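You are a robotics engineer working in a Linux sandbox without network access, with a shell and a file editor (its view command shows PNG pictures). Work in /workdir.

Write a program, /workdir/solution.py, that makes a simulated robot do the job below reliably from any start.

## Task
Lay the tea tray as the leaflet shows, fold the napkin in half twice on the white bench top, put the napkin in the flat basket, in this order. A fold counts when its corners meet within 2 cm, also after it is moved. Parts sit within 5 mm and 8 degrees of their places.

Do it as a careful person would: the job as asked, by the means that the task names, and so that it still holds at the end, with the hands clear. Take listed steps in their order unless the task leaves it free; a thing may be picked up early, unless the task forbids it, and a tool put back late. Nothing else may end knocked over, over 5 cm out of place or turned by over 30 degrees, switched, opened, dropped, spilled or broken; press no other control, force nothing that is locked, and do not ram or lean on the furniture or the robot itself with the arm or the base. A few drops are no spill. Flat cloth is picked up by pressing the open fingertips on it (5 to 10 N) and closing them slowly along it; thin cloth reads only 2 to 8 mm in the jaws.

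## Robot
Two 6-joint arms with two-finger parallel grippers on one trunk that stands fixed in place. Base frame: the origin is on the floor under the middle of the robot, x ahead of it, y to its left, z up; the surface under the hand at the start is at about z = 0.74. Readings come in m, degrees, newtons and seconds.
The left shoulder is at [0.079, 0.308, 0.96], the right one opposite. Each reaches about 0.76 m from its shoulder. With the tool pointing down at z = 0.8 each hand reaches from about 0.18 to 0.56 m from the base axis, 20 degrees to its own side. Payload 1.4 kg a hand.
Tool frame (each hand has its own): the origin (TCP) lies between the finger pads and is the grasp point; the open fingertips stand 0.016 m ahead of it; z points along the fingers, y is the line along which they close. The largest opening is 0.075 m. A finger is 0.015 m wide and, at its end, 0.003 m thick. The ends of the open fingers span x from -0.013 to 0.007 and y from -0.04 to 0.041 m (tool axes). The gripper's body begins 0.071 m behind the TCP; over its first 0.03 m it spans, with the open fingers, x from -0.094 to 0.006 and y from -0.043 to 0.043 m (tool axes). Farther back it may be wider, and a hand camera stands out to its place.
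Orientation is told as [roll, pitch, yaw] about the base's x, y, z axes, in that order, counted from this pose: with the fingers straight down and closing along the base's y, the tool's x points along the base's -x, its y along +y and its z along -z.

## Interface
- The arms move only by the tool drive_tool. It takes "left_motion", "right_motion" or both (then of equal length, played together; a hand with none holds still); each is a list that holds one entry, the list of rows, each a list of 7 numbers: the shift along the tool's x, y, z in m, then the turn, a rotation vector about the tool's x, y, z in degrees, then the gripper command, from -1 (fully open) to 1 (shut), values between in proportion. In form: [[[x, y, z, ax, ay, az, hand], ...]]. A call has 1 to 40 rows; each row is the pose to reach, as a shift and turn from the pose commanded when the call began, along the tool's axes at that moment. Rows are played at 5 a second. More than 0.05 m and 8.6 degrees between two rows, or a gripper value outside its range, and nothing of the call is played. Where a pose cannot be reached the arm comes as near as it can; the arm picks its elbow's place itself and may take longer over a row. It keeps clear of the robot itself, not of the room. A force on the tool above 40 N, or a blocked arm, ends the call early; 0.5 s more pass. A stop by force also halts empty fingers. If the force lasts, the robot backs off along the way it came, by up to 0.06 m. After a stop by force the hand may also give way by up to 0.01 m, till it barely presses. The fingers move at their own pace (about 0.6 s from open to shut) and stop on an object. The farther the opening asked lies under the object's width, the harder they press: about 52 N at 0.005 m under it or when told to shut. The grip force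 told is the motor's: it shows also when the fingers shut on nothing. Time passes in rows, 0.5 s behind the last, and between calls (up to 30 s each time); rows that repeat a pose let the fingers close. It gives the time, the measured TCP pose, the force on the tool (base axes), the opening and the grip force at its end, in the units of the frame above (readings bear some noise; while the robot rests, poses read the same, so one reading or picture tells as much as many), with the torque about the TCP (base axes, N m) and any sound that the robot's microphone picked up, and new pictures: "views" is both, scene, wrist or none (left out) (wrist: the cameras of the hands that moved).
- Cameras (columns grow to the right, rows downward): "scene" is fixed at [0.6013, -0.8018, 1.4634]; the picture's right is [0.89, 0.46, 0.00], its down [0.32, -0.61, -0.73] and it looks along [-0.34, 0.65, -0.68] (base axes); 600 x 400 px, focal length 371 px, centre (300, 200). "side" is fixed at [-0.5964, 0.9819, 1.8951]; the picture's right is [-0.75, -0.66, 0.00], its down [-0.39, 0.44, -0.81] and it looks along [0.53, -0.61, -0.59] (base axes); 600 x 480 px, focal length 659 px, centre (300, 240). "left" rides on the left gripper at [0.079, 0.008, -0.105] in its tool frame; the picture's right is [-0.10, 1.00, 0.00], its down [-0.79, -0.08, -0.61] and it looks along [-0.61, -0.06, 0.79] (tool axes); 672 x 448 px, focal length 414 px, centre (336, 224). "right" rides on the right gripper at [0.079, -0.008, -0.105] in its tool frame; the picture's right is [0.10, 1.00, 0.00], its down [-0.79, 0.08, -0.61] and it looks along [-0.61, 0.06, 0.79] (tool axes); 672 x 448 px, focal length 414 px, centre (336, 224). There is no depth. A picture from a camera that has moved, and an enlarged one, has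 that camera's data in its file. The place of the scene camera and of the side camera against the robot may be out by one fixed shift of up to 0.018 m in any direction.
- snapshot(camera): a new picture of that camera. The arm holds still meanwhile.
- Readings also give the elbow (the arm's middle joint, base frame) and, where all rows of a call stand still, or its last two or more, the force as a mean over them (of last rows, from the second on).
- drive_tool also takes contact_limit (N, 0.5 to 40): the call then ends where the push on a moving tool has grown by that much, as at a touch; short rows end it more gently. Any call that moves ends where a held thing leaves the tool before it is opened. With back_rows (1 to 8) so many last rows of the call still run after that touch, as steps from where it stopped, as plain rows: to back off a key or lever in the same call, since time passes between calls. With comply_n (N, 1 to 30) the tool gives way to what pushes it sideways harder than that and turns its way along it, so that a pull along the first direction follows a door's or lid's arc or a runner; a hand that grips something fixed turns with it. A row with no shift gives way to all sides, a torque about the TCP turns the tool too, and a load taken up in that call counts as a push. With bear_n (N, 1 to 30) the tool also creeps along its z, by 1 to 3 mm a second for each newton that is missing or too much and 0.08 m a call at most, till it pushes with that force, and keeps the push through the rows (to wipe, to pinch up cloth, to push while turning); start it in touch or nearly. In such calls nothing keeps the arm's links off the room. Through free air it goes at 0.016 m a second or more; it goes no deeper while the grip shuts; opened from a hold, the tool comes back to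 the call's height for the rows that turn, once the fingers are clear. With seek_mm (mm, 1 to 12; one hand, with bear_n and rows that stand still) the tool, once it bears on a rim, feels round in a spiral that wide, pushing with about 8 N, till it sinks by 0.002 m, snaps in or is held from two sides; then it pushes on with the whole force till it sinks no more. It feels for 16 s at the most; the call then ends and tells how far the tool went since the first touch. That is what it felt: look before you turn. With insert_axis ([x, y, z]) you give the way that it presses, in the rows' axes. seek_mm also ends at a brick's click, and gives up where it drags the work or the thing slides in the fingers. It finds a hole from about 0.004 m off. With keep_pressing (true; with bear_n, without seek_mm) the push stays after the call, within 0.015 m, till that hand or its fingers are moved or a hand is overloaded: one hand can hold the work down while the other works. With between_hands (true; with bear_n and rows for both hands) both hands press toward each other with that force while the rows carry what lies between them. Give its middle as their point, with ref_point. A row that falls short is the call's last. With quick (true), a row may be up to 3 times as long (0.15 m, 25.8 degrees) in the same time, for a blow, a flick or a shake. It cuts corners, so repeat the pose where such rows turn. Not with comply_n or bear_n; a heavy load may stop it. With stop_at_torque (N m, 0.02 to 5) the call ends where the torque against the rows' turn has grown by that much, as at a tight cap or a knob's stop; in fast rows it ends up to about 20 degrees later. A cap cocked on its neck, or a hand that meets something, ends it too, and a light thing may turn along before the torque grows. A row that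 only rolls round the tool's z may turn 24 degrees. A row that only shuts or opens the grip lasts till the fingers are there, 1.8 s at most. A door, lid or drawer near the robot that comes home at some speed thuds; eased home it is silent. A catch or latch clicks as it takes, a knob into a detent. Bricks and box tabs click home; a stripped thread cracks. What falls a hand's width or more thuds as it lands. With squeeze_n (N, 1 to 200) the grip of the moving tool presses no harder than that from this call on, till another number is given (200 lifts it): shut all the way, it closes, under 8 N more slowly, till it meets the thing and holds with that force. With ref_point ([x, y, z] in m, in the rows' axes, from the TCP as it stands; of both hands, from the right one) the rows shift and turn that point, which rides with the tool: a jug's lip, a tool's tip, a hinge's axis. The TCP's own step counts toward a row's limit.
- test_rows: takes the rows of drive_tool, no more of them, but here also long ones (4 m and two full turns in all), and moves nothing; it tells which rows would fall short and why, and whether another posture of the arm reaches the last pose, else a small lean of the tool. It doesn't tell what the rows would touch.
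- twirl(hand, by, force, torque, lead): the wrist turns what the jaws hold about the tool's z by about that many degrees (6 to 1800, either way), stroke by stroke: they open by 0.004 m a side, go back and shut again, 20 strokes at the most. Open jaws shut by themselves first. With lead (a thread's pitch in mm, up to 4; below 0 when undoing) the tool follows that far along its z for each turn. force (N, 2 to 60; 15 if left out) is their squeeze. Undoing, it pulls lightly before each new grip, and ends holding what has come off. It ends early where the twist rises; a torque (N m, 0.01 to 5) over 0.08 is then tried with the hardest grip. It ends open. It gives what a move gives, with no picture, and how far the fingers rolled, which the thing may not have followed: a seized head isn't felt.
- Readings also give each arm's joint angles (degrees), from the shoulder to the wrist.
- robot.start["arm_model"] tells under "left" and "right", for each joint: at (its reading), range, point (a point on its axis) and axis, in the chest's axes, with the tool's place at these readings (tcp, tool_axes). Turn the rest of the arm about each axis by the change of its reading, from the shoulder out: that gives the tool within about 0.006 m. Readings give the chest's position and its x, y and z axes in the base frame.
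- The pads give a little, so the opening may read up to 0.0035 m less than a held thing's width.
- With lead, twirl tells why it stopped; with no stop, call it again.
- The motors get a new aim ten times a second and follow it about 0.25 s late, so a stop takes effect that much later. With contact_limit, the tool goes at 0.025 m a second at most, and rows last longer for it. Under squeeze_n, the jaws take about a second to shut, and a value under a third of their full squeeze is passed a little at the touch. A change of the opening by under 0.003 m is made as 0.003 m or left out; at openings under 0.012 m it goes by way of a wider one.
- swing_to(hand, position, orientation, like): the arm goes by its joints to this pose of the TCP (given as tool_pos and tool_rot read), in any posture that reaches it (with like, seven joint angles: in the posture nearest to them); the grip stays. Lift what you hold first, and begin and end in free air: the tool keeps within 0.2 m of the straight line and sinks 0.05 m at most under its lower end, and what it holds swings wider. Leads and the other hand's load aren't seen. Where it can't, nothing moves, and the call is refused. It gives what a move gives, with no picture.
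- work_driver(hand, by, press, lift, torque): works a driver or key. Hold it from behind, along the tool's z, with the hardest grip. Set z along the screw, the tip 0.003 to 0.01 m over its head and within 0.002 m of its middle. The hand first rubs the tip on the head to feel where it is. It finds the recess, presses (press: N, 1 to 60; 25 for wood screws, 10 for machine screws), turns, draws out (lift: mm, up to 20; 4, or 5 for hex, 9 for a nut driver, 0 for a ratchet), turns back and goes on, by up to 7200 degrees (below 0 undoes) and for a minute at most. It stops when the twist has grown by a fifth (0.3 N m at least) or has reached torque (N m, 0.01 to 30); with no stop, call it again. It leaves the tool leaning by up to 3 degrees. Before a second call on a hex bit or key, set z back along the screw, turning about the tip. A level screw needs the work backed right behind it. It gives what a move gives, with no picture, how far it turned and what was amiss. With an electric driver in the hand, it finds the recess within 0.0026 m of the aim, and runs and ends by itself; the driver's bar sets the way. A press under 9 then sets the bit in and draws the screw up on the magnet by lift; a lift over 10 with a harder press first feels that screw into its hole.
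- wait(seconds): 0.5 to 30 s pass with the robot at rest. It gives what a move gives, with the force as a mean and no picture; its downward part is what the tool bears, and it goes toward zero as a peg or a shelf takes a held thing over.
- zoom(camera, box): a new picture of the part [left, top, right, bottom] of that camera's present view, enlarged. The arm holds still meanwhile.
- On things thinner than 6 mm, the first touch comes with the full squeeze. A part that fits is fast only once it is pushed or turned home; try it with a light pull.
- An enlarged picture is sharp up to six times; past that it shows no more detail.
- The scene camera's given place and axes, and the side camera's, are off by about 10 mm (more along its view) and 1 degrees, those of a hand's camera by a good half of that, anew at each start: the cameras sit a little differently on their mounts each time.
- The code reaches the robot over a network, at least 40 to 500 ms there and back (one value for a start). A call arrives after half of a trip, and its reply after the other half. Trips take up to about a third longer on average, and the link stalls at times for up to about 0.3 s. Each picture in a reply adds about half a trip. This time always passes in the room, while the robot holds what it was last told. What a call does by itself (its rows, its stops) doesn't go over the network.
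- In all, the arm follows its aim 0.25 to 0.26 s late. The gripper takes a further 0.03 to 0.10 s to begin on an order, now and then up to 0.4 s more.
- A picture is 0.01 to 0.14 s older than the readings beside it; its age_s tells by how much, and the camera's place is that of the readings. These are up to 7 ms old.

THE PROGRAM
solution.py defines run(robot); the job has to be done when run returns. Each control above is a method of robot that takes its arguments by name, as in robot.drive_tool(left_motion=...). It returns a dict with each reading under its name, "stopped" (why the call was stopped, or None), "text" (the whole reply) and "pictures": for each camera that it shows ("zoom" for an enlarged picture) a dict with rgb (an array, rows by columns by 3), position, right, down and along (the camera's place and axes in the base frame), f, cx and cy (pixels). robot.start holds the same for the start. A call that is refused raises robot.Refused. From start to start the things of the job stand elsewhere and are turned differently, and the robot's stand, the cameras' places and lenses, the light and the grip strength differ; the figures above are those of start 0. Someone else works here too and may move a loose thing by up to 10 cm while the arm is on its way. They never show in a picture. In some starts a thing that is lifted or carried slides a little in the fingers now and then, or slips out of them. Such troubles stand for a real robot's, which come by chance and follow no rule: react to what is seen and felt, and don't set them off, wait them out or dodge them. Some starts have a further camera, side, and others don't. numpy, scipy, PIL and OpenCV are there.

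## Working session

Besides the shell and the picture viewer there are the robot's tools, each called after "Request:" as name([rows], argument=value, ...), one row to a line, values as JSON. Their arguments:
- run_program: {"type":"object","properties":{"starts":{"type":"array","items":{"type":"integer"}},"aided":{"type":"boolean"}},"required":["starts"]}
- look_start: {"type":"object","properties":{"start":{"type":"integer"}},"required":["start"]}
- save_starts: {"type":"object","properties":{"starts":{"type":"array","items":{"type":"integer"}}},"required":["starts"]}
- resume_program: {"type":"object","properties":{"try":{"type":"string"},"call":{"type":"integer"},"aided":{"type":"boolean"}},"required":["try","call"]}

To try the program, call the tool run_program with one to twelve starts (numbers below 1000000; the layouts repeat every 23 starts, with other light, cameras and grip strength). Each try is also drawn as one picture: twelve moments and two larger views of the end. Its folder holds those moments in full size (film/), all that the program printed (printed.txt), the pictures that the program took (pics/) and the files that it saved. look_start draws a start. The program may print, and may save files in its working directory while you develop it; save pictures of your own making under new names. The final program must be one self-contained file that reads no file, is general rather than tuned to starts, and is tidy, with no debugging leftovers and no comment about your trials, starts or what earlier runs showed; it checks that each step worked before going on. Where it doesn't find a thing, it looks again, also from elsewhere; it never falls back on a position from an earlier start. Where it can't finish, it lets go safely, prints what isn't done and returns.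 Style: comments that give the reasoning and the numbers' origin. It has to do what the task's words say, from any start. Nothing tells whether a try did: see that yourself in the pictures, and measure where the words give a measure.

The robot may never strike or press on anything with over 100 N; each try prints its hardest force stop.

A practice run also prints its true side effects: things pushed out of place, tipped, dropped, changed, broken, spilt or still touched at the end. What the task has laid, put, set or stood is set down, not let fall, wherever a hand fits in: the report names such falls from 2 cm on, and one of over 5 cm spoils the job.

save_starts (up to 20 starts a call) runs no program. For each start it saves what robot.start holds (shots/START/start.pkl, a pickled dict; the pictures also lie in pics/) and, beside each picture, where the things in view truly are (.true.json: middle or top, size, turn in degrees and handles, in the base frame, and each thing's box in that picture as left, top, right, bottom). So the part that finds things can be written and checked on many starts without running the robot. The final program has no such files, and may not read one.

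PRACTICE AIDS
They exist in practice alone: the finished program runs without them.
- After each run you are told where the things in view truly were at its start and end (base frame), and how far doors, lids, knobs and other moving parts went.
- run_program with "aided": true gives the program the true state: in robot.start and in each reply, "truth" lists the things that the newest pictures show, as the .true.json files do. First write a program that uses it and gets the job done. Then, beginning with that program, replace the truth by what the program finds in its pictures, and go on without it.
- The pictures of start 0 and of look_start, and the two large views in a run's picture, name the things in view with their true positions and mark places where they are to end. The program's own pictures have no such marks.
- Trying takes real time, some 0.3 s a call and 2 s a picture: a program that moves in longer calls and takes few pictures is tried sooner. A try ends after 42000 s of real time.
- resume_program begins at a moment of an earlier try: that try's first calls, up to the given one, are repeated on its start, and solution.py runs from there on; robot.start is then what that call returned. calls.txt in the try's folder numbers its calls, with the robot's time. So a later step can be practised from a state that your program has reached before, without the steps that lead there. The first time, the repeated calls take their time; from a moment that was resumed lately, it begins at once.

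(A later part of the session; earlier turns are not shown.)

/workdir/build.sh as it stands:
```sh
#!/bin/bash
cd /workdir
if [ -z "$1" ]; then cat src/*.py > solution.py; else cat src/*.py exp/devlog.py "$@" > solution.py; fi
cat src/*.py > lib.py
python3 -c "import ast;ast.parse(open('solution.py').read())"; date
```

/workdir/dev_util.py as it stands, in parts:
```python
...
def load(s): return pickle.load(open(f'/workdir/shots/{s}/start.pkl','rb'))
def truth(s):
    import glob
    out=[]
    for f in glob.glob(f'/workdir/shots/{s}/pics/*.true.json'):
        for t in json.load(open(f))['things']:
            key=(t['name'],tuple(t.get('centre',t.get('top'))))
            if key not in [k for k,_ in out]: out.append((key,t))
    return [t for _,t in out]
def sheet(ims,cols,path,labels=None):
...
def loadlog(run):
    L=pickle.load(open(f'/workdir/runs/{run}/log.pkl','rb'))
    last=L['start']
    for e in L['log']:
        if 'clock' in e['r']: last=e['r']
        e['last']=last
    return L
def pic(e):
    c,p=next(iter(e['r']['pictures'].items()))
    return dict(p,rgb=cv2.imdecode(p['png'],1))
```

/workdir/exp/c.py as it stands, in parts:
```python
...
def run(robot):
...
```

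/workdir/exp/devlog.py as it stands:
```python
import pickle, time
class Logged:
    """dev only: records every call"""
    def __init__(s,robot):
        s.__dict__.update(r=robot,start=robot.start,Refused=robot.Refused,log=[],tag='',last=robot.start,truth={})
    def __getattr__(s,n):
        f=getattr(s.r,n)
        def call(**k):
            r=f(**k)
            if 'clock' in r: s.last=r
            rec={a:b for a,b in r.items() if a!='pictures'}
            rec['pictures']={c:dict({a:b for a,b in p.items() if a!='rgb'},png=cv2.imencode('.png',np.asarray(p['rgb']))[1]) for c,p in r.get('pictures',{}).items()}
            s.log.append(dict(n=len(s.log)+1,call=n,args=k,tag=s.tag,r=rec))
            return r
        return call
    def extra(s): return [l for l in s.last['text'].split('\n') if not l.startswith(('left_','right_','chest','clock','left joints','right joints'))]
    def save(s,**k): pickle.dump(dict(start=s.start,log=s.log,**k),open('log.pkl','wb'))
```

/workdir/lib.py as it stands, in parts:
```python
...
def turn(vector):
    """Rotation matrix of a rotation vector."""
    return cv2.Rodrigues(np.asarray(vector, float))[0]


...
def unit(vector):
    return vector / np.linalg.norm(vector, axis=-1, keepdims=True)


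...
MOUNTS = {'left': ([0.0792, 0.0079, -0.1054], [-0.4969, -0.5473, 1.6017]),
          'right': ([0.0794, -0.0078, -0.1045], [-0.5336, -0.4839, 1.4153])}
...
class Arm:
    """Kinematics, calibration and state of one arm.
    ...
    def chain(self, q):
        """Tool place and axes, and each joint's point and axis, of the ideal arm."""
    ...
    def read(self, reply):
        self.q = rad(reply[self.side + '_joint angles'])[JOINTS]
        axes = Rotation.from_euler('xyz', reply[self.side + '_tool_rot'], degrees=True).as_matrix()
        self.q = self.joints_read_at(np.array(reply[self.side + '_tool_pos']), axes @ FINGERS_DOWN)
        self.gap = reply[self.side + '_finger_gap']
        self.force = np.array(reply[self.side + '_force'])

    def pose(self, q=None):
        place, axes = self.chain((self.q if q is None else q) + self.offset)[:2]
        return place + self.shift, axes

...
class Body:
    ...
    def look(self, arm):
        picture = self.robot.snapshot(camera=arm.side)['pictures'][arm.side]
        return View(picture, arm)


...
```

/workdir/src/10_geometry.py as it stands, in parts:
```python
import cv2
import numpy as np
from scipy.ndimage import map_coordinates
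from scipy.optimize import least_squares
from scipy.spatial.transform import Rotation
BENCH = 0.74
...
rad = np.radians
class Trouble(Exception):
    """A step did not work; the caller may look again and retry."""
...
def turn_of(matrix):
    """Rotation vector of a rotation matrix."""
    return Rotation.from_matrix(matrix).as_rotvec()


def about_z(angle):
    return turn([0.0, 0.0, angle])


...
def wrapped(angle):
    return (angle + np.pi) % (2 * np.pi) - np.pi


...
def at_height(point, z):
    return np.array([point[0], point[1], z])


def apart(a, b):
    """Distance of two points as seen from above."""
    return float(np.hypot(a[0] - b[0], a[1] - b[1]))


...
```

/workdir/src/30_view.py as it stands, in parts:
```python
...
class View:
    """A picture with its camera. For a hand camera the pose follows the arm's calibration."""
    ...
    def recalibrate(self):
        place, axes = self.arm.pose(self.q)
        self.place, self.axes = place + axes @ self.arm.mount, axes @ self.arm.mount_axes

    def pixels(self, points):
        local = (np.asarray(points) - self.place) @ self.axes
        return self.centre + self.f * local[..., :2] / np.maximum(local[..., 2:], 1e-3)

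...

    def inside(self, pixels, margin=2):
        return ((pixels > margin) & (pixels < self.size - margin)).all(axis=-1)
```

View /workdir/v/a.png

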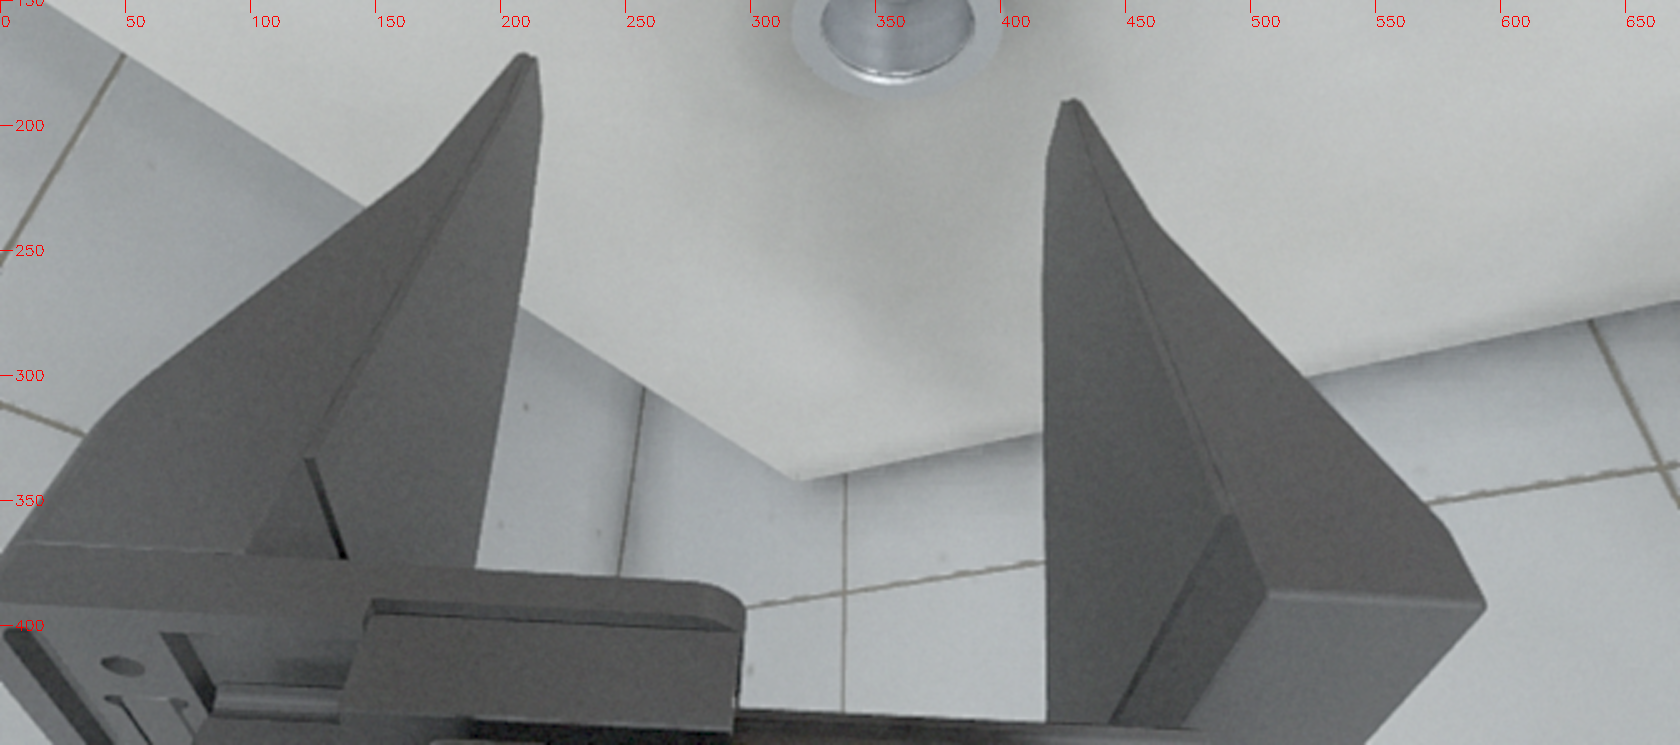

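```bash
cd /workdir; cat >> src/30_view.py <<'E'
def sample(image, pixels):
    """Image values at sub-pixel places; the last axis is the colour, if there is one."""
    where = np.asarray(pixels, np.float32).reshape(-1, pixels.shape[-2], 2) - 0.5
    values = cv2.remap(image, where, None, cv2.INTER_LINEAR, borderMode=cv2.BORDER_REPLICATE)
    return values.reshape(pixels.shape[:-1] + image.shape[2:])


def peak_of(curves):
    """Sub-sample place and height of each row's highest point."""
    rows = np.arange(len(curves))
    best = curves[:, 1:-1].argmax(axis=1) + 1
    a, b, c = curves[rows, best - 1], curves[rows, best], curves[rows, best + 1]
    return best + np.clip(0.5 * (a - c) / np.minimum(a - 2 * b + c, -1e-9), -0.5, 0.5), b


def across(pixels, normals, reach):
    """Half-pixel steps along the normals, and the places that they lead to."""
    steps = np.arange(-reach, reach + 0.25, 0.5)
    return steps, pixels[:, None] + normals[:, None] * steps[:, None]


E
./build.sh >/dev/null; cat > fing.py <<'E'
from dev_util import *
from lib import *
np.set_printoptions(suppress=True,linewidth=170)
st=load(1); arms={h:Arm(st,h) for h in('left','right')}
def px(h,m,P):
    R=turn(m[3:])@turn(MOUNTS[h][1]); d=(P-MOUNTS[h][0]-m[:3])@R
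    return np.array([336,224])+414.2*d[...,:2]/d[...,2:]
# manual picks, start 1 right
Rr=np.array([(418.5,400),(417.5,265),(418.5,215),(424.5,191),(432,190),(462,238),(577,358)])
Ll=np.array([(190.5,376),(213,238),(217,196),(214.5,173),(207.5,171),(168,218),(47,311)])
def both(V,g): return np.array([V*[1,s,1]+[0,s*g/2,0] for s in(1,-1)])
def r0(x):
    V=x[:21].reshape(7,3); P=px('right',x[21:],both(V,.075))
    return np.r_[(P[0]-Rr).ravel()/2,(P[1]-Ll).ravel()/2,V[:4,1]/.0005,(V[3,2]-.016)/.0005,x[21:24]/.005,x[24:]/.008]
x=least_squares(r0,np.r_[np.tile([0,0,-.01],7),np.zeros(6)],x_scale=.01).x; V=x[:21].reshape(7,3); print(V.round(4),x[21:].round(4))
data=[]
for s in range(40):
    for h in('left','right'): data.append((f'{s}{h}',h,load(s)['pictures'][h]['rgb'],.075))
for run in('008_start1','008_start7'):
    for e in loadlog(run)['log']:
        if e['call']=='snapshot' and e['tag']=='fingers': data.append((run[9:]+'right','right',pic(e)['rgb'],max(0,e['last']['right_finger_gap'])))
NS=[8,4,3,2,6,12]
SEG=np.repeat(np.arange(6),NS); T=np.concatenate([(np.arange(n)+.5)/n*.9+.05 for n in NS])
def outline(h,m,V,g):
    P=px(h,m,both(V,g)); a,b=P[:,SEG],P[:,SEG+1]; d=unit(b-a); n=np.stack([d[...,1],-d[...,0]],-1)*np.array([1,-1])[:,None,None]
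    return (a+(b-a)*T[:,None]).reshape(-1,2),n.reshape(-1,2)
M={k:np.zeros(6) for k,*_ in data}
G=[np.log(d[2].astype(np.float32).mean(2)+8) for d in data]
for (k,h,_,g),im in zip(data,G):
    if M[k].any(): continue
    best=(-9,)
    Rm=turn(MOUNTS[h][1])
    for dz in np.arange(-.012,.0121,.004):
      for dx in np.arange(-.014,.0141,.002):
        for dy in np.arange(-.014,.0141,.002):
            m=np.r_[Rm@[dx,dy,dz],0,0,0]; p,n=outline(h,m,V,g); v=sample(im,np.array([p+6*n,p-6*n])); sc=np.clip(v[0]-v[1],-.3,.7).mean()
            if sc>best[0]: best=(sc,m)
    M[k]=best[1]
def meas(reach):
    out=[]
    for (k,h,rgb,g),im in zip(data,G):
        p,n=outline(h,M[k],V,g); st_,w=across(p,n,reach); v=sample(np.exp(im),w)
        gr=(v[:,3:]-v[:,:-3])/v.max(1,keepdims=True); i,b=peak_of(gr); o=st_[0]+.5*(i+1.5)
        ok=(b>.2)&(v[:,:3].mean(1)<.65*v[:,-3:].mean(1))&(v[:,-3:].mean(1)>90)&(p[:,1]<360)
        if g<.02: ok&=np.tile(SEG>3,2)
        out.append((p+o[:,None]*n,n,ok))
    return out
def rs(i,m,V,E): 
    k,h,_,g=data[i]; p,n=outline(h,m,V,g); return (((E[i][0]-p)*n).sum(1)*E[i][2])/.4
keys=list(M)
for it,reach in enumerate([9,5,4,3,3]):
    E=meas(reach)
    from scipy.sparse import lil_matrix
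    V0=V.copy()
    def res(x):
        Vx=x[:21].reshape(7,3); ms=x[21:].reshape(-1,6)
        return np.concatenate([rs(i,ms[keys.index(d[0])],Vx,E) for i,d in enumerate(data)]+[(ms/[.004,.004,.004,.006,.006,.006]).ravel(),(Vx-V0).ravel()/(.003 if it else 1e-5),Vx[2:4,1]/.0003])
    x=np.r_[V.ravel(),np.concatenate([M[k] for k in keys])]
    S=lil_matrix((len(res(x)),len(x))); S[:,:21]=1
    for i,d in enumerate(data): j=keys.index(d[0]); S[i*70:i*70+70,21+6*j:27+6*j]=1
    for j in range(len(keys)*6): S[len(data)*70+j,21+j]=1
    s=least_squares(res,x,x_scale=.001,loss='soft_l1',jac_sparsity=S,max_nfev=25,tr_options=dict(atol=1e-10,btol=1e-10)); x=s.x; V=x[:21].reshape(7,3); M={k:m for k,m in zip(keys,x[21:].reshape(-1,6))}
    r=s.fun[:70*len(data)]; print(it,np.median(abs(r[r!=0]))*.4,(r!=0).mean())
print(V.round(4)); A=np.array([M[k] for k in keys]); print(A[0::2].mean(0).round(4),A[1::2].mean(0).round(4),A.std(0).round(4),abs(A).max(0).round(4)); print(M['1left'].round(4),np.linalg.norm(A[:,:3],axis=1).round(4))
pickle.dump((V,M),open('fing.pkl','wb'))
E
time python3 fing.py
```

```text
[[-0.0465 -0.     -0.0345]
 [-0.0212 -0.      0.0043]
 [-0.0096  0.      0.0169]
 [ 0.0011 -0.0001  0.016 ]
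 [-0.0415  0.0243  0.0857]
 [-0.0312  0.0256  0.0305]
 [ 0.0495 -0.0142 -0.0861]] [ 0.      0.0064 -0.0043  0.0155 -0.0009 -0.0059]
0 0.2799618512351343 0.5076298701298702
1 0.12810345676046617 0.5308441558441559
2 0.10718792266257321 0.5264610389610389
3 0.10882192801782309 0.5305194805194805
4 0.11179344117127639 0.5344155844155845
[[-0.0483  0.0021 -0.0327]
 [-0.0184  0.0001  0.0007]
 [-0.0058  0.0002  0.0151]
 [ 0.0046  0.0001  0.015 ]
 [ 0.0054  0.0027  0.0156]
 [ 0.0059  0.0073 -0.0125]
 [ 0.0098  0.0331 -0.0849]]
[ 0.0003 -0.0007 -0.0017 -0.     -0.0002 -0.0021] [-0.0003  0.0018 -0.0001  0.0039  0.0001  0.0018] [0.0047 0.0038 0.0073 0.0082 0.0075 0.0076] [0.0123 0.0121 0.0324 0.033  0.0346 0.0398]
[-0.0064 -0.0016  0.0059 -0.0077 -0.0088 -0.0063] [0.0089 0.0064 0.0088 0.0103 0.0184 0.0121 0.0049 0.0049 0.0048 0.001  0.0062 0.0033 0.0045 0.007  0.0243 0.0019 0.0106 0.0132 0.0084 0.0105 0.0038 0.0027 0.0093 0.0106
 0.0196 0.0089 0.0079 0.0084 0.0084 0.0112 0.0107 0.0054 0.0034 0.0069 0.0073 0.0065 0.0048 0.0122 0.0063 0.0091 0.0085 0.0058 0.0058 0.0051 0.0054 0.0103 0.0044 0.0155
 0.0032 0.0041 0.0054 0.0115 0.0091 0.0065 0.0067 0.0084 0.0111 0.009  0.0055 0.0108 0.0101 0.0026 0.0021 0.0036 0.0036 0.018  0.0032 0.0031 0.0044 0.0049 0.0334 0.0031
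 0.0089 0.0064 0.0042 0.0083 0.0087 0.0117 0.0118 0.0053]
real	0m36.735s
user	0m36.385s
sys	0m0.354s
```

```bash
cd /workdir; sed -i 's/^data=\[\]/V=np.array([[-0.0483,0.0015,-0.0327],[-0.0184,0.0001,0.0007],[-0.0058,0.0001,0.016],[0.0046,0.0001,0.016],[0.0054,0.0027,0.016],[0.0059,0.0073,-0.0125],[0.008,0.021,-0.051]])\ndata=[]/; s/Vx\[2:4,1\]\/.0003\]/Vx[2:4,1]\/.0003,(Vx[3:5,2]-.016)\/.0002]/; s/enumerate(\[9,5,4,3,3\])/enumerate([9,6,4,3,3,3])/' fing.py; cat >> fing.py <<'E'
ims=[]
for i in list(range(0,80,9))+[80,81,82]:
    k,h,rgb,g=data[i]; a=cv2.resize(rgb,None,fx=1,fy=1); P=px(h,M[k],both(V,g))
    for f in P: cv2.polylines(a,[np.round((f-.5)*16).astype(np.int32)],False,(255,0,0),1,cv2.LINE_AA,4)
    ims.append(a[130:400,60:600])
sheet(ims,3,'v/a.png')
E
python3 fing.py
```

```text
[[-0.0465 -0.     -0.0345]
 [-0.0212 -0.      0.0043]
 [-0.0096  0.      0.0169]
 [ 0.0011 -0.0001  0.016 ]
 [-0.0415  0.0243  0.0857]
 [-0.0312  0.0256  0.0305]
 [ 0.0495 -0.0142 -0.0861]] [ 0.      0.0064 -0.0043  0.0155 -0.0009 -0.0059]
0 0.12074707390180975 0.6926948051948052
1 0.0954142107911281 0.6964285714285714
2 0.09994558870256483 0.6962662337662338
3 0.09822881662697541 0.701461038961039
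4 0.09612328511689008 0.7003246753246753
5 0.09308974477458354 0.7016233766233766
[[-0.0478  0.002  -0.0332]
 [-0.0179  0.0001  0.0012]
 [-0.0054  0.0002  0.0155]
 [ 0.0049  0.0001  0.0154]
 [ 0.0057  0.0027  0.0161]
 [ 0.0069  0.0069 -0.0132]
 [ 0.0083  0.0212 -0.0509]]
[ 0.0002 -0.0011  0.0016 -0.004  -0.0001 -0.0017] [-0.0004  0.0017  0.0009  0.0044  0.0007  0.0015] [0.0048 0.0036 0.0056 0.0073 0.0063 0.006 ] [0.013  0.0078 0.0134 0.03   0.0203 0.0141]
[-0.006  -0.0015  0.0063 -0.0079 -0.0091 -0.0054] [0.009  0.0068 0.0088 0.0105 0.0079 0.0124 0.0051 0.0027 0.0051 0.0013 0.0063 0.0034 0.0047 0.0068 0.018  0.0021 0.0107 0.0132 0.0081 0.0102 0.0044 0.003  0.0094 0.011
 0.0128 0.0088 0.0079 0.0084 0.0086 0.0112 0.0108 0.0053 0.0033 0.0071 0.0075 0.0062 0.0048 0.0126 0.0066 0.009  0.0079 0.006  0.0056 0.0052 0.0053 0.0084 0.0109 0.0157
 0.0035 0.0033 0.0015 0.0114 0.007  0.0063 0.0069 0.0082 0.0113 0.0089 0.0145 0.011  0.0095 0.0024 0.0026 0.0031 0.0031 0.0132 0.0027 0.0035 0.0041 0.0049 0.0142 0.0034
 0.0049 0.0064 0.0033 0.0081 0.0091 0.0116 0.0119 0.0053]
```

View /workdir/v/a.png

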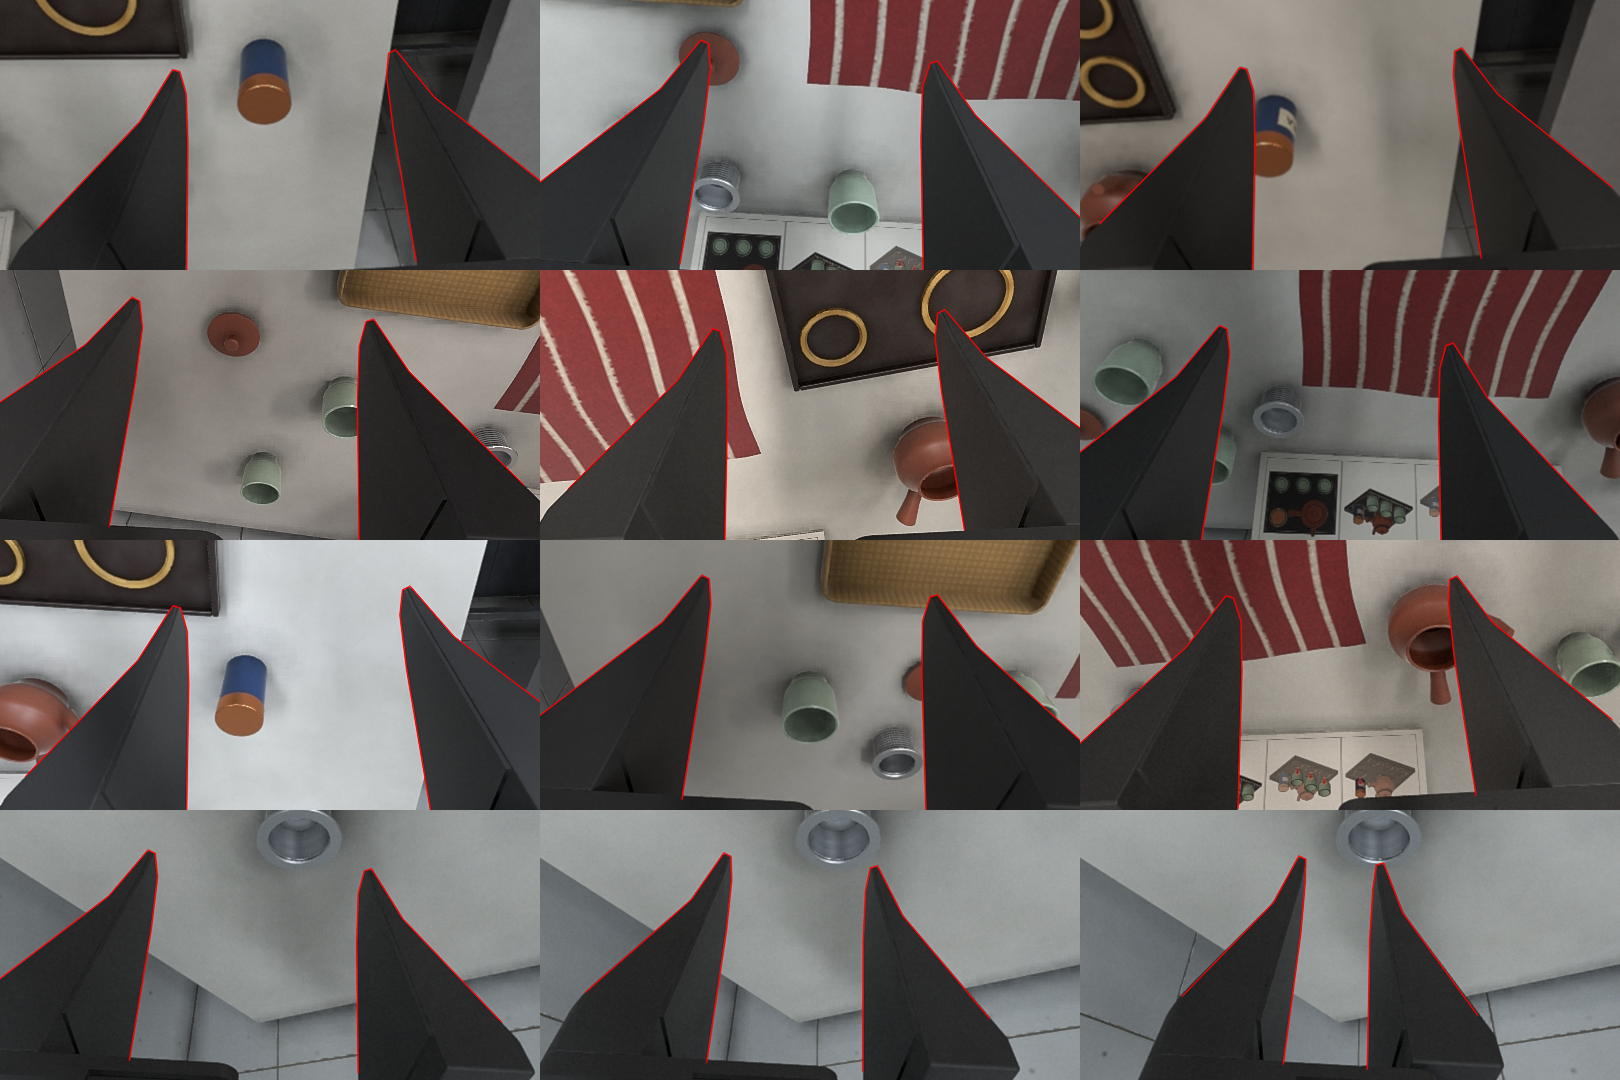

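```bash
cd /workdir
python3 - <<'E'
s=open('/workdir/src/30_view.py').read()
s=s.replace('''    def inside(self, pixels, margin=2):
        return ((pixels > margin) & (pixels < self.size - margin)).all(axis=-1)
''','''    def inside(self, pixels, margin=2):
        return ((pixels > margin) & (pixels < self.size - margin)).all(axis=-1)

    @cached_property
    def clear(self):
        """1 where the picture shows the room, 0 where the camera's own gripper is in the way."""
        mask = np.ones(self.rgb.shape[:2], np.uint8)
        if self.arm:
            outlines = finger_pixels(self, self.arm.mount, self.arm.mount_axes, FINGER_SHADOW)
            for outline in outlines:
                cv2.fillPoly(mask, [np.round(outline).astype(np.int32)], 0)
            mask[int(outlines[:, 0, 1].min()) - 45:] = 0
            mask = cv2.erode(mask, np.ones((5, 5), np.uint8))
        return mask.astype(np.float32)

    def shows(self, pixels, margin=2):
        return self.inside(pixels, margin) & (sample(self.clear, pixels) > 0.99)

    @cached_property
    def colour(self):
        """The picture with its cast and exposure taken out: the white bench is about (1, 1, 1)."""
        rgb = self.rgb.astype(np.float32) + 2
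        some = rgb[::4, ::4][self.clear[::4, ::4] > 0]
        grey = some[some.min(axis=1) > 0.8 * some.max(axis=1)]
        if len(grey) < 200:
            return rgb / 170
        return rgb / np.median(grey[grey[:, 1] >= np.percentile(grey[:, 1], 60)], axis=0)

    def from_above(self, image, grid, z):
        """An image of this view, redrawn on a grid of places (..., 2) at height z; 0 where unseen."""
        pixels = self.pixels(np.concatenate([grid, np.full(grid.shape[:-1] + (1,), z)], axis=-1))
        return sample(image * self.clear, pixels) * self.inside(pixels)


def grid_over(low, high, step):
    return np.stack(np.meshgrid(np.arange(low[0], high[0], step), np.arange(low[1], high[1], step),
                                indexing='ij'), axis=-1)


def ramp(values, zero, one):
    return np.clip((values - zero) / (one - zero), 0, 1).astype(np.float32)
''')
open('/workdir/src/30_view.py','w').write(s)
s=open('/workdir/src/10_geometry.py').read()
s=s.replace("import cv2\n","from functools import cached_property\n\nimport cv2\n").replace("from scipy.ndimage import map_coordinates\n","")
open('/workdir/src/10_geometry.py','w').write(s)
E
cat > src/35_calibrate.py <<'E'
# ---------------------------------------------------------------- calibration

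# The edge of a finger as its own camera sees it (tool frame, y from the finger's inner face):
# up the far side, across the tip, down the near side.
FINGER_EDGE = np.array([[-0.0478, 0.0020, -0.0332], [-0.0179, 0.0001, 0.0012], [-0.0054, 0.0002, 0.0155],
                        [0.0049, 0.0001, 0.0154], [0.0057, 0.0027, 0.0161], [0.0069, 0.0069, -0.0132],
                        [0.0083, 0.0212, -0.0509]])
FINGER_SHADOW = np.vstack([FINGER_EDGE, [[0.009, 0.026, -0.066], [-0.02, 0.026, -0.075], [-0.06, 0.002, -0.06]]])
FINGERTIP = 0.016

# The tray's rings in its own frame (x, y, radius of the 6 mm wide band's middle), from the
# leaflet's view from above: teapot, tin, three cups.
RINGS = np.array([[-0.045, 0.035, 0.0376], [0.075, 0.050, 0.0271],
                  [-0.075, -0.058, 0.0246], [0.0, -0.058, 0.0246], [0.075, -0.058, 0.0246]])
RING_LEVEL = BENCH + 0.009
TRAY_FLOOR = BENCH + 0.008
TRAY_HALF = np.array([0.12, 0.10])


def finger_pixels(view, mount, mount_axes, shape=FINGER_EDGE):
    both = np.array([shape * [1, side, 1] + [0, side * view.gap / 2, 0] for side in (1, -1)])
    local = (both - mount) @ mount_axes
    return view.centre + view.f * local[..., :2] / local[..., 2:]


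def find_mount(arm, views):
    """Set the camera's true place on the gripper from the dark fingers' outline in its pictures.

    The views must have the same opening. Each pixel's brightest value among them is used,
    so that the fingers stand out wherever some picture has a light ground behind them.
    """
    bright = np.max([view.rgb.astype(np.float32).mean(axis=2) for view in views], axis=0)
    counts = [8, 4, 3, 2, 6, 12]
    piece = np.repeat(np.arange(6), counts)
    share = np.concatenate([0.05 + 0.9 * (np.arange(n) + 0.5) / n for n in counts])[:, None]
    mount, mount_axes = np.array(MOUNTS[arm.side][0]), turn(MOUNTS[arm.side][1])

    def outline(change):
        corners = finger_pixels(views[0], mount + change[:3], turn(change[3:]) @ mount_axes)
        way = corners[:, piece + 1] - corners[:, piece]
        normals = unit(way)[..., ::-1] * [[[1, -1]], [[-1, 1]]]
        return (corners[:, piece] + way * share).reshape(-1, 2), normals.reshape(-1, 2)

    def contrast(change):
        pixels, normals = outline(change)
        outer, inner = sample(bright, np.array([pixels + 6 * normals, pixels - 6 * normals])) + 8
        return np.clip(np.log(outer / inner), -0.3, 0.7).mean()

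    sideways = np.arange(-0.016, 0.017, 0.002)
    change = max((np.r_[mount_axes @ [x, y, z], 0, 0, 0] for x in sideways for y in sideways
                  for z in np.arange(-0.016, 0.017, 0.004)), key=contrast)
    for reach in (9, 6, 4, 3):
        pixels, normals = outline(change)
        steps, places = across(pixels, normals, reach)
        values = sample(bright, places)
        at, rise = peak_of((values[:, 3:] - values[:, :-3]) / values.max(axis=1, keepdims=True))
        edges = pixels + normals * (steps[0] + 0.5 * at + 0.75)[:, None]
        good = (rise > 0.12) & (values[:, :3].mean(axis=1) < 0.7 * values[:, -3:].mean(axis=1)) & (pixels[:, 1] < 360)

        def misfit(x):
            p, n = outline(x)
            return np.r_[((edges - p) * n).sum(axis=1)[good] / 0.4, x[:3] / 0.005, x[3:] / 0.007]
        fit = least_squares(misfit, change, loss='soft_l1', x_scale=0.001)
        change = fit.x
    if (abs(fit.fun[:-6]) < 2).sum() < 40:
        raise Trouble(f'the {arm.side} fingers are not clear in their camera')
    arm.mount, arm.mount_axes = mount + change[:3], turn(change[3:]) @ mount_axes


class Tray:
    def __init__(self, x, y, yaw):
        self.place, self.yaw = np.array([x, y, RING_LEVEL]), yaw
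        self.axes = about_z(yaw)

    def ring(self, index):
        """The spot on the tray's floor in the middle of a ring."""
        return at_height(self.place + self.axes @ [*RINGS[index, :2], 0], TRAY_FLOOR)


def goldness(view):
    red, green, blue = np.moveaxis(view.colour, -1, 0)
    return np.maximum(0, np.minimum(green - blue, 2.2 * (green - 0.55 * red)))


def off_rings(points):
    """Signed distance of tray-frame points from the nearest ring's middle line."""
    misses = np.linalg.norm(points[..., None, :2] - RINGS[:, :2], axis=-1) - RINGS[:, 2]
    return np.take_along_axis(misses, abs(misses).argmin(axis=-1)[..., None], -1)[..., 0]


def search_tray(view, low=(0.1, -0.3), high=(0.7, 0.8)):
    """Best match of gold rings on a dark ground in this view: (score up to 1, tray)."""
    step = 0.004
    grid = grid_over(np.array(low) - 0.1, np.array(high) + 0.1, step)
    gold = ramp(goldness(view), 0.08, 0.2)
    dark = ramp(view.colour.max(axis=2), 0.75, 0.5) * (1 - gold)
    gold, dark = (view.from_above(image, grid, RING_LEVEL) for image in (gold, dark))
    gold_nearby = cv2.GaussianBlur(cv2.dilate(gold, np.ones((2, 2))), (0, 0), 0.8)
    around = grid_over([-0.16, -0.16], [0.161, 0.161], step)
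    best = (-1.0, None)
    for yaw in rad(np.arange(0, 360, 5)):
        for scale in (0.93, 1.0, 1.07) if view.arm else (1.0,):
            local = around @ about_z(yaw)[:2, :2] / scale
            miss = abs(off_rings(local))
            on_ring, floor = miss < 0.003, (miss > 0.010) & (abs(local) < TRAY_HALF - 0.006).all(axis=-1)
            score = sum(cv2.filter2D(image, -1, (part / part.sum()).astype(np.float32), borderType=0)
                        for image, part in ((0.65 * gold_nearby, on_ring), (0.35 * dark - 0.8 * gold, floor)))
            at = np.unravel_index(score.argmax(), score.shape)
            if score[at] > best[0]:
                best = (float(score[at]), Tray(*grid[at], yaw))
    return best


def ring_points(view, place, axes, reach):
    """Pixels on the middle lines of the rings, and their rings, for a camera pose in the tray's frame."""
    angles = np.arange(48) * np.pi / 24
    which = np.repeat(np.arange(5), 48)
    outward = np.tile(np.c_[np.cos(angles), np.sin(angles), 0 * angles], (5, 1))
    middles = np.c_[RINGS[which, :2], 0 * which] + outward * RINGS[which, 2:]
    steps = np.arange(-reach, reach + 1e-6, 0.0003)

    def pixels_of(points):
        local = (points - place) @ axes
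        return view.centre + view.f * local[..., :2] / np.maximum(local[..., 2:], 1e-3)
    pixels = pixels_of(middles[:, None] + outward[:, None] * steps[:, None])
    gold = sample(goldness(view), pixels)
    top = gold.max(axis=1, keepdims=True) + 1e-6
    band = ramp(gold / top, 0.35, 0.65)
    width, middle = band.sum(axis=1) * 0.0003, (band * steps).sum(axis=1) / (band.sum(axis=1) + 1e-6)
    ends = sample(view.colour.max(axis=2), pixels[:, [0, -1]]).max(axis=1)
    good = (view.shows(pixels).all(axis=1) & (top[:, 0] > 0.1) & (band[:, [0, -1]].max(axis=1) == 0)
            & (width > 0.004) & (width < 0.009) & (ends < 0.8))
    return pixels_of(middles + outward * middle[:, None])[good], which[good]


def camera_over_tray(view, tray):
    """The camera's pose in the tray's frame from the rings, and the weights of its six errors."""
    place, axes = tray.axes.T @ (view.place - tray.place), tray.axes.T @ view.axes

    def on_tray(pixels, x):
        rays = np.c_[(pixels - view.centre) / view.f, np.ones(len(pixels))] @ (turn(x[3:]) @ axes).T
        return (place + x[:3] - rays * (place[2] + x[2]) / rays[:, 2:])[:, :2]
    prior = np.repeat([0.03, 0.08], 3)
    gold = np.argwhere((goldness(view) > 0.14) & (view.clear > 0))[:, ::-1] + 0.5
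    gold = gold[abs(off_rings(on_tray(gold, np.zeros(6)))) < 0.016]
    if len(gold) < 150:
        raise Trouble('no rings in view')
    gold = gold[::len(gold) // 600 + 1]
    change = least_squares(lambda x: np.r_[off_rings(on_tray(gold, x)) / 0.003, x / prior], np.zeros(6),
                           loss='cauchy', x_scale=0.01).x
    for reach in (0.009, 0.007, 0.007):
        place, axes = place + change[:3], turn(change[3:]) @ axes
        pixels, which = ring_points(view, place, axes, reach)
        if (np.bincount(which, minlength=5) >= 15).sum() < 3:
            raise Trouble('too few rings in view')
        fit = least_squares(lambda x: np.r_[(np.linalg.norm(on_tray(pixels, x) - RINGS[which, :2], axis=1)
                                             - RINGS[which, 2]) / 0.0005, x / prior],
                            np.zeros(6), loss='soft_l1', x_scale=0.01)
        change = fit.x
    if np.median(abs(fit.fun[:-6])) > 0.8:
        raise Trouble('the rings do not fit')
    # The joints' play (0.6 mm, 0.15 degrees) comes on top of what the picture leaves open.
    spread = np.linalg.inv(fit.jac.T @ fit.jac) + np.diag(np.repeat([0.0006, 0.0026], 3) ** 2)
    return place + change[:3], turn(change[3:]) @ axes, np.linalg.inv(np.linalg.cholesky(spread))


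def fit_arm(arm, sightings, tray, tray_known):
    """Set an arm's offsets from (view, camera_over_tray) pairs; returns the tray and the worst misfit.

    Only the wrist may be far off. The first arm also fixes the common frame, by leaving
    its hand, in the middle of its workspace, where the readings put it.
    """
    usual = np.array([0.0, 0.3, 1.6, 1.2, np.pi / 2, 0.0])
    usual_place = arm.chain(usual)[0]

    def tray_of(x):
        return tray if tray_known else Tray(*(np.r_[tray.place[:2], tray.yaw] + x[9:]))

    def misfit(x):
        arm.offset, arm.shift = x[:6], x[6:9]
        where, errors = tray_of(x), []
        for view, (place, axes, weights) in sightings:
            view.recalibrate()
            errors.append(weights @ np.r_[where.axes.T @ (view.place - where.place) - place,
                                          turn_of(where.axes.T @ view.axes @ axes.T)])
        return np.r_[np.concatenate(errors), x[:6] / rad([0.3, 0.3, 0.3, 6, 6, 6]),
                     (arm.pose(usual)[0] - usual_place) / 0.01, x[9:] / 0.3]
    fit = least_squares(misfit, np.r_[arm.offset, arm.shift, 0, 0, 0], x_scale=0.01, loss='soft_l1', f_scale=2)
    errors = misfit(fit.x)[:6 * len(sightings)].reshape(-1, 6)
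    return tray_of(fit.x), np.sqrt((errors ** 2).mean(axis=1))


E
./build.sh; cat > t2.py <<'E'
from dev_util import *
from lib import *
import time
np.set_printoptions(suppress=True,linewidth=170)
def calib(run,verbose=True):
    L=loadlog(run); st=L['start']; arms={h:Arm(st,h) for h in('left','right')}
    def mk(e):
        h=e['args']['camera']; arms[h].read(e['last']); return View(pic(e),arms[h])
    tray=None
    for h,arm in arms.items():
        es=[e for e in L['log'] if e['call']=='snapshot' and e['args']['camera']==h and e['last'][h+'_finger_gap']>.07]
        t0=time.time(); find_mount(arm,[mk(e) for e in es][:7])
        S=[]
        for e in es:
            if e['tag']!='cal': continue
            v=mk(e); sc,t=search_tray(v)
            try: S.append((v,camera_over_tray(v,t))); tr=t
            except Trouble as x: print(x,sc)
            if verbose: print(round(sc,2),t.place.round(3),round(np.degrees(t.yaw)))
        tray,err=fit_arm(arm,S,tray or tr,tray is not None)
        if verbose: print(h,'mount',((arm.mount-MOUNTS[h][0])*1e3).round(1),'off',np.degrees(arm.offset).round(2),'shift',(arm.shift*1e3).round(1),'tray',tray.place.round(4),np.degrees(tray.yaw).round(2),err.round(1),round(time.time()-t0,1))
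    return L,arms,tray,mk
if __name__=='__main__':
    for run in('008_start1','008_start7'): calib(run)
    for s in range(40):
        st=load(s); tr=[t for t in truth(s) if t['name']=='tea tray'][0]; o=f'{s}'
        for c in('scene','side','left'):
            sc,t=search_tray(View(st['pictures'][c],Arm(st,c) if c=='left' else None))
            o+=f"  {c} {sc:.2f} {apart(t.place,tr['centre'])*1e3:3.0f} {np.degrees(wrapped(t.yaw-rad(tr['yaw']))):4.0f}"
        print(o)
E
python3 t2.py
```

```text
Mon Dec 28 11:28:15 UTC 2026
0.68 [0.324 0.292 0.749] 265
0.74 [0.324 0.292 0.749] 265
0.66 [0.324 0.296 0.749] 265
0.73 [0.308 0.292 0.749] 265
0.78 [0.328 0.276 0.749] 270
0.73 [0.32  0.308 0.749] 265
left mount [-5.9 -1.5  6.4] off [ 0.   -0.36 -0.01 -6.08  1.5   1.08] shift [-26.   -3.5  -1.2] tray [0.3449 0.2975 0.749 ] 266.82 [0.4 0.8 0.6 0.6 0.8 0.7] 9.7
0.83 [0.356 0.348 0.749] 265
0.78 [0.356 0.344 0.749] 270
0.73 [0.372 0.368 0.749] 265
right mount [ 5.8  6.1 -6.2] off [-0.03  0.44  0.11  2.72  0.1  -0.37] shift [ 9.6 -0.8 -5.8] tray [0.3449 0.2975 0.749 ] 266.82 [0.9 1.4 0.7] 5.1
0.82 [0.288 0.216 0.749] 275
0.8 [0.288 0.216 0.749] 275
0.76 [0.288 0.22  0.749] 275
0.79 [0.292 0.216 0.749] 275
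0.83 [0.292 0.216 0.749] 275
0.85 [0.288 0.22  0.749] 275
left mount [-12.7   0.1  12.3] off [ 0.   -0.14 -0.21  0.63  0.17  2.48] shift [ 1.6  1.4 -4.1] tray [0.2853 0.2192 0.749 ] 277.58 [0.6 1.2 0.9 0.9 0.8 0.6] 10.1
0.86 [0.296 0.208 0.749] 275
0.84 [0.304 0.212 0.749] 275
0.82 [0.288 0.2   0.749] 275
0.8 [0.3   0.204 0.749] 275
right mount [0.6 1.8 0.9] off [-0.16  0.92 -0.   -1.97 -0.89 -0.54] shift [-10.1  -3.6   0.8] tray [0.2853 0.2192 0.749 ] 277.58 [0.5 1.1 1.8 0.8] 6.7
0  scene 0.39  33   -2  side 0.71   9   -2  left 0.54   9   -2
1  scene 0.34 523 -177  side 0.91   5   -2  left 0.70  42   -2
2  scene 0.71  31    2  side 0.56  15   -3  left 0.75   4    2
3  scene 0.68  15    2  side 0.65  13    2  left 0.34  12    2
4  scene 0.76   9    1  side 0.91   6    1  left 0.68  25   -4
5  scene 0.85  24    0  side 0.57  20    0  left 0.73  20    5
6  scene 0.86   9    2  side 0.81   5    2  left 0.38 122  177
7  scene 0.35 357  -22  side 0.80  13   -2  left 0.44  11   -2
8  scene 0.84  30   -3  side 0.67   6   -3  left 0.26 442   42
9  scene 0.47   5    0  side 0.85   2    0  left 0.43  12   -5
10  scene 0.57  18    1  side 0.83  12    1  left 0.31  14    1
11  scene 0.72  27   -1  side 0.78  21   -1  left 0.83  15    4
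12  scene 0.71   8    1  side 0.89  27    1  left 0.69  18   -4
13  scene 0.35 583 -180  side 0.84  17    0  left 0.70  11    0
14  scene 0.41  31   -2  side 0.86  26    3  left 0.79  15    3
15  scene 0.83  17   -2  side 0.64  11   -2  left 0.77  15    3
16  scene 0.69  18    3  side 0.85   9   -2  left 0.70  22    3
17  scene 0.35 379 -176  side 0.54   8   -1  left 0.83   4    4
18  scene 0.87   9    0  side 0.75  20    0  left 0.79  35    0
19  scene 0.60  19    0  side 0.86  22    0  left 0.89   5    0
20  scene 0.91   6    0  side 0.54  22    0  left 0.65  12    0
21  scene 0.73  20    0  side 0.62  15    0  left 0.54   2   -5
22  scene 0.90  11    0  side 0.53 119 -180  left 0.38  19    0
23  scene 0.34 415 -177  side 0.63  11   -2  left 0.50  15   -2
24  scene 0.78  15   -2  side 0.91   9   -2  left 0.69  40   -2
25  scene 0.73  15    2  side 0.35 642  177  left 0.77   3    2
26  scene 0.82   5    2  side 0.87  19    2  left 0.56  20    2
27  scene 0.74  24    1  side 0.82  14    1  left 0.67  21   -4
28  scene 0.84  18    0  side 0.86   6    0  left 0.54   4    5
29  scene 0.48  34    2  side 0.93  22    2  left 0.27 119  177
30  scene 0.34 458  173  side 0.72  27   -2  left 0.44  13   -2
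31  scene 0.86  32   -3  side 0.68   4   -3  left 0.35  11   -3
32  scene 0.83  21    0  side 0.86  22    0  left 0.42  12    0
33  scene 0.83  23    1  side 0.82  18    1  left 0.31  10    1
34  scene 0.36  31   -1  side 0.74  22   -1  left 0.84  10    4
35  scene 0.81  16    1  side 0.89  45    1  left 0.67   7   -4
36  scene 0.59  15    0  side 0.84  21    0  left 0.32   6    0
37  scene 0.56  23   -2  side 0.88  12    3  left 0.75  13    3
38  scene 0.52  36   -2  side 0.56   6   -2  left 0.78  25    3
39  scene 0.62  39   -2  side 0.68  10   -2  left 0.69  22    3
```

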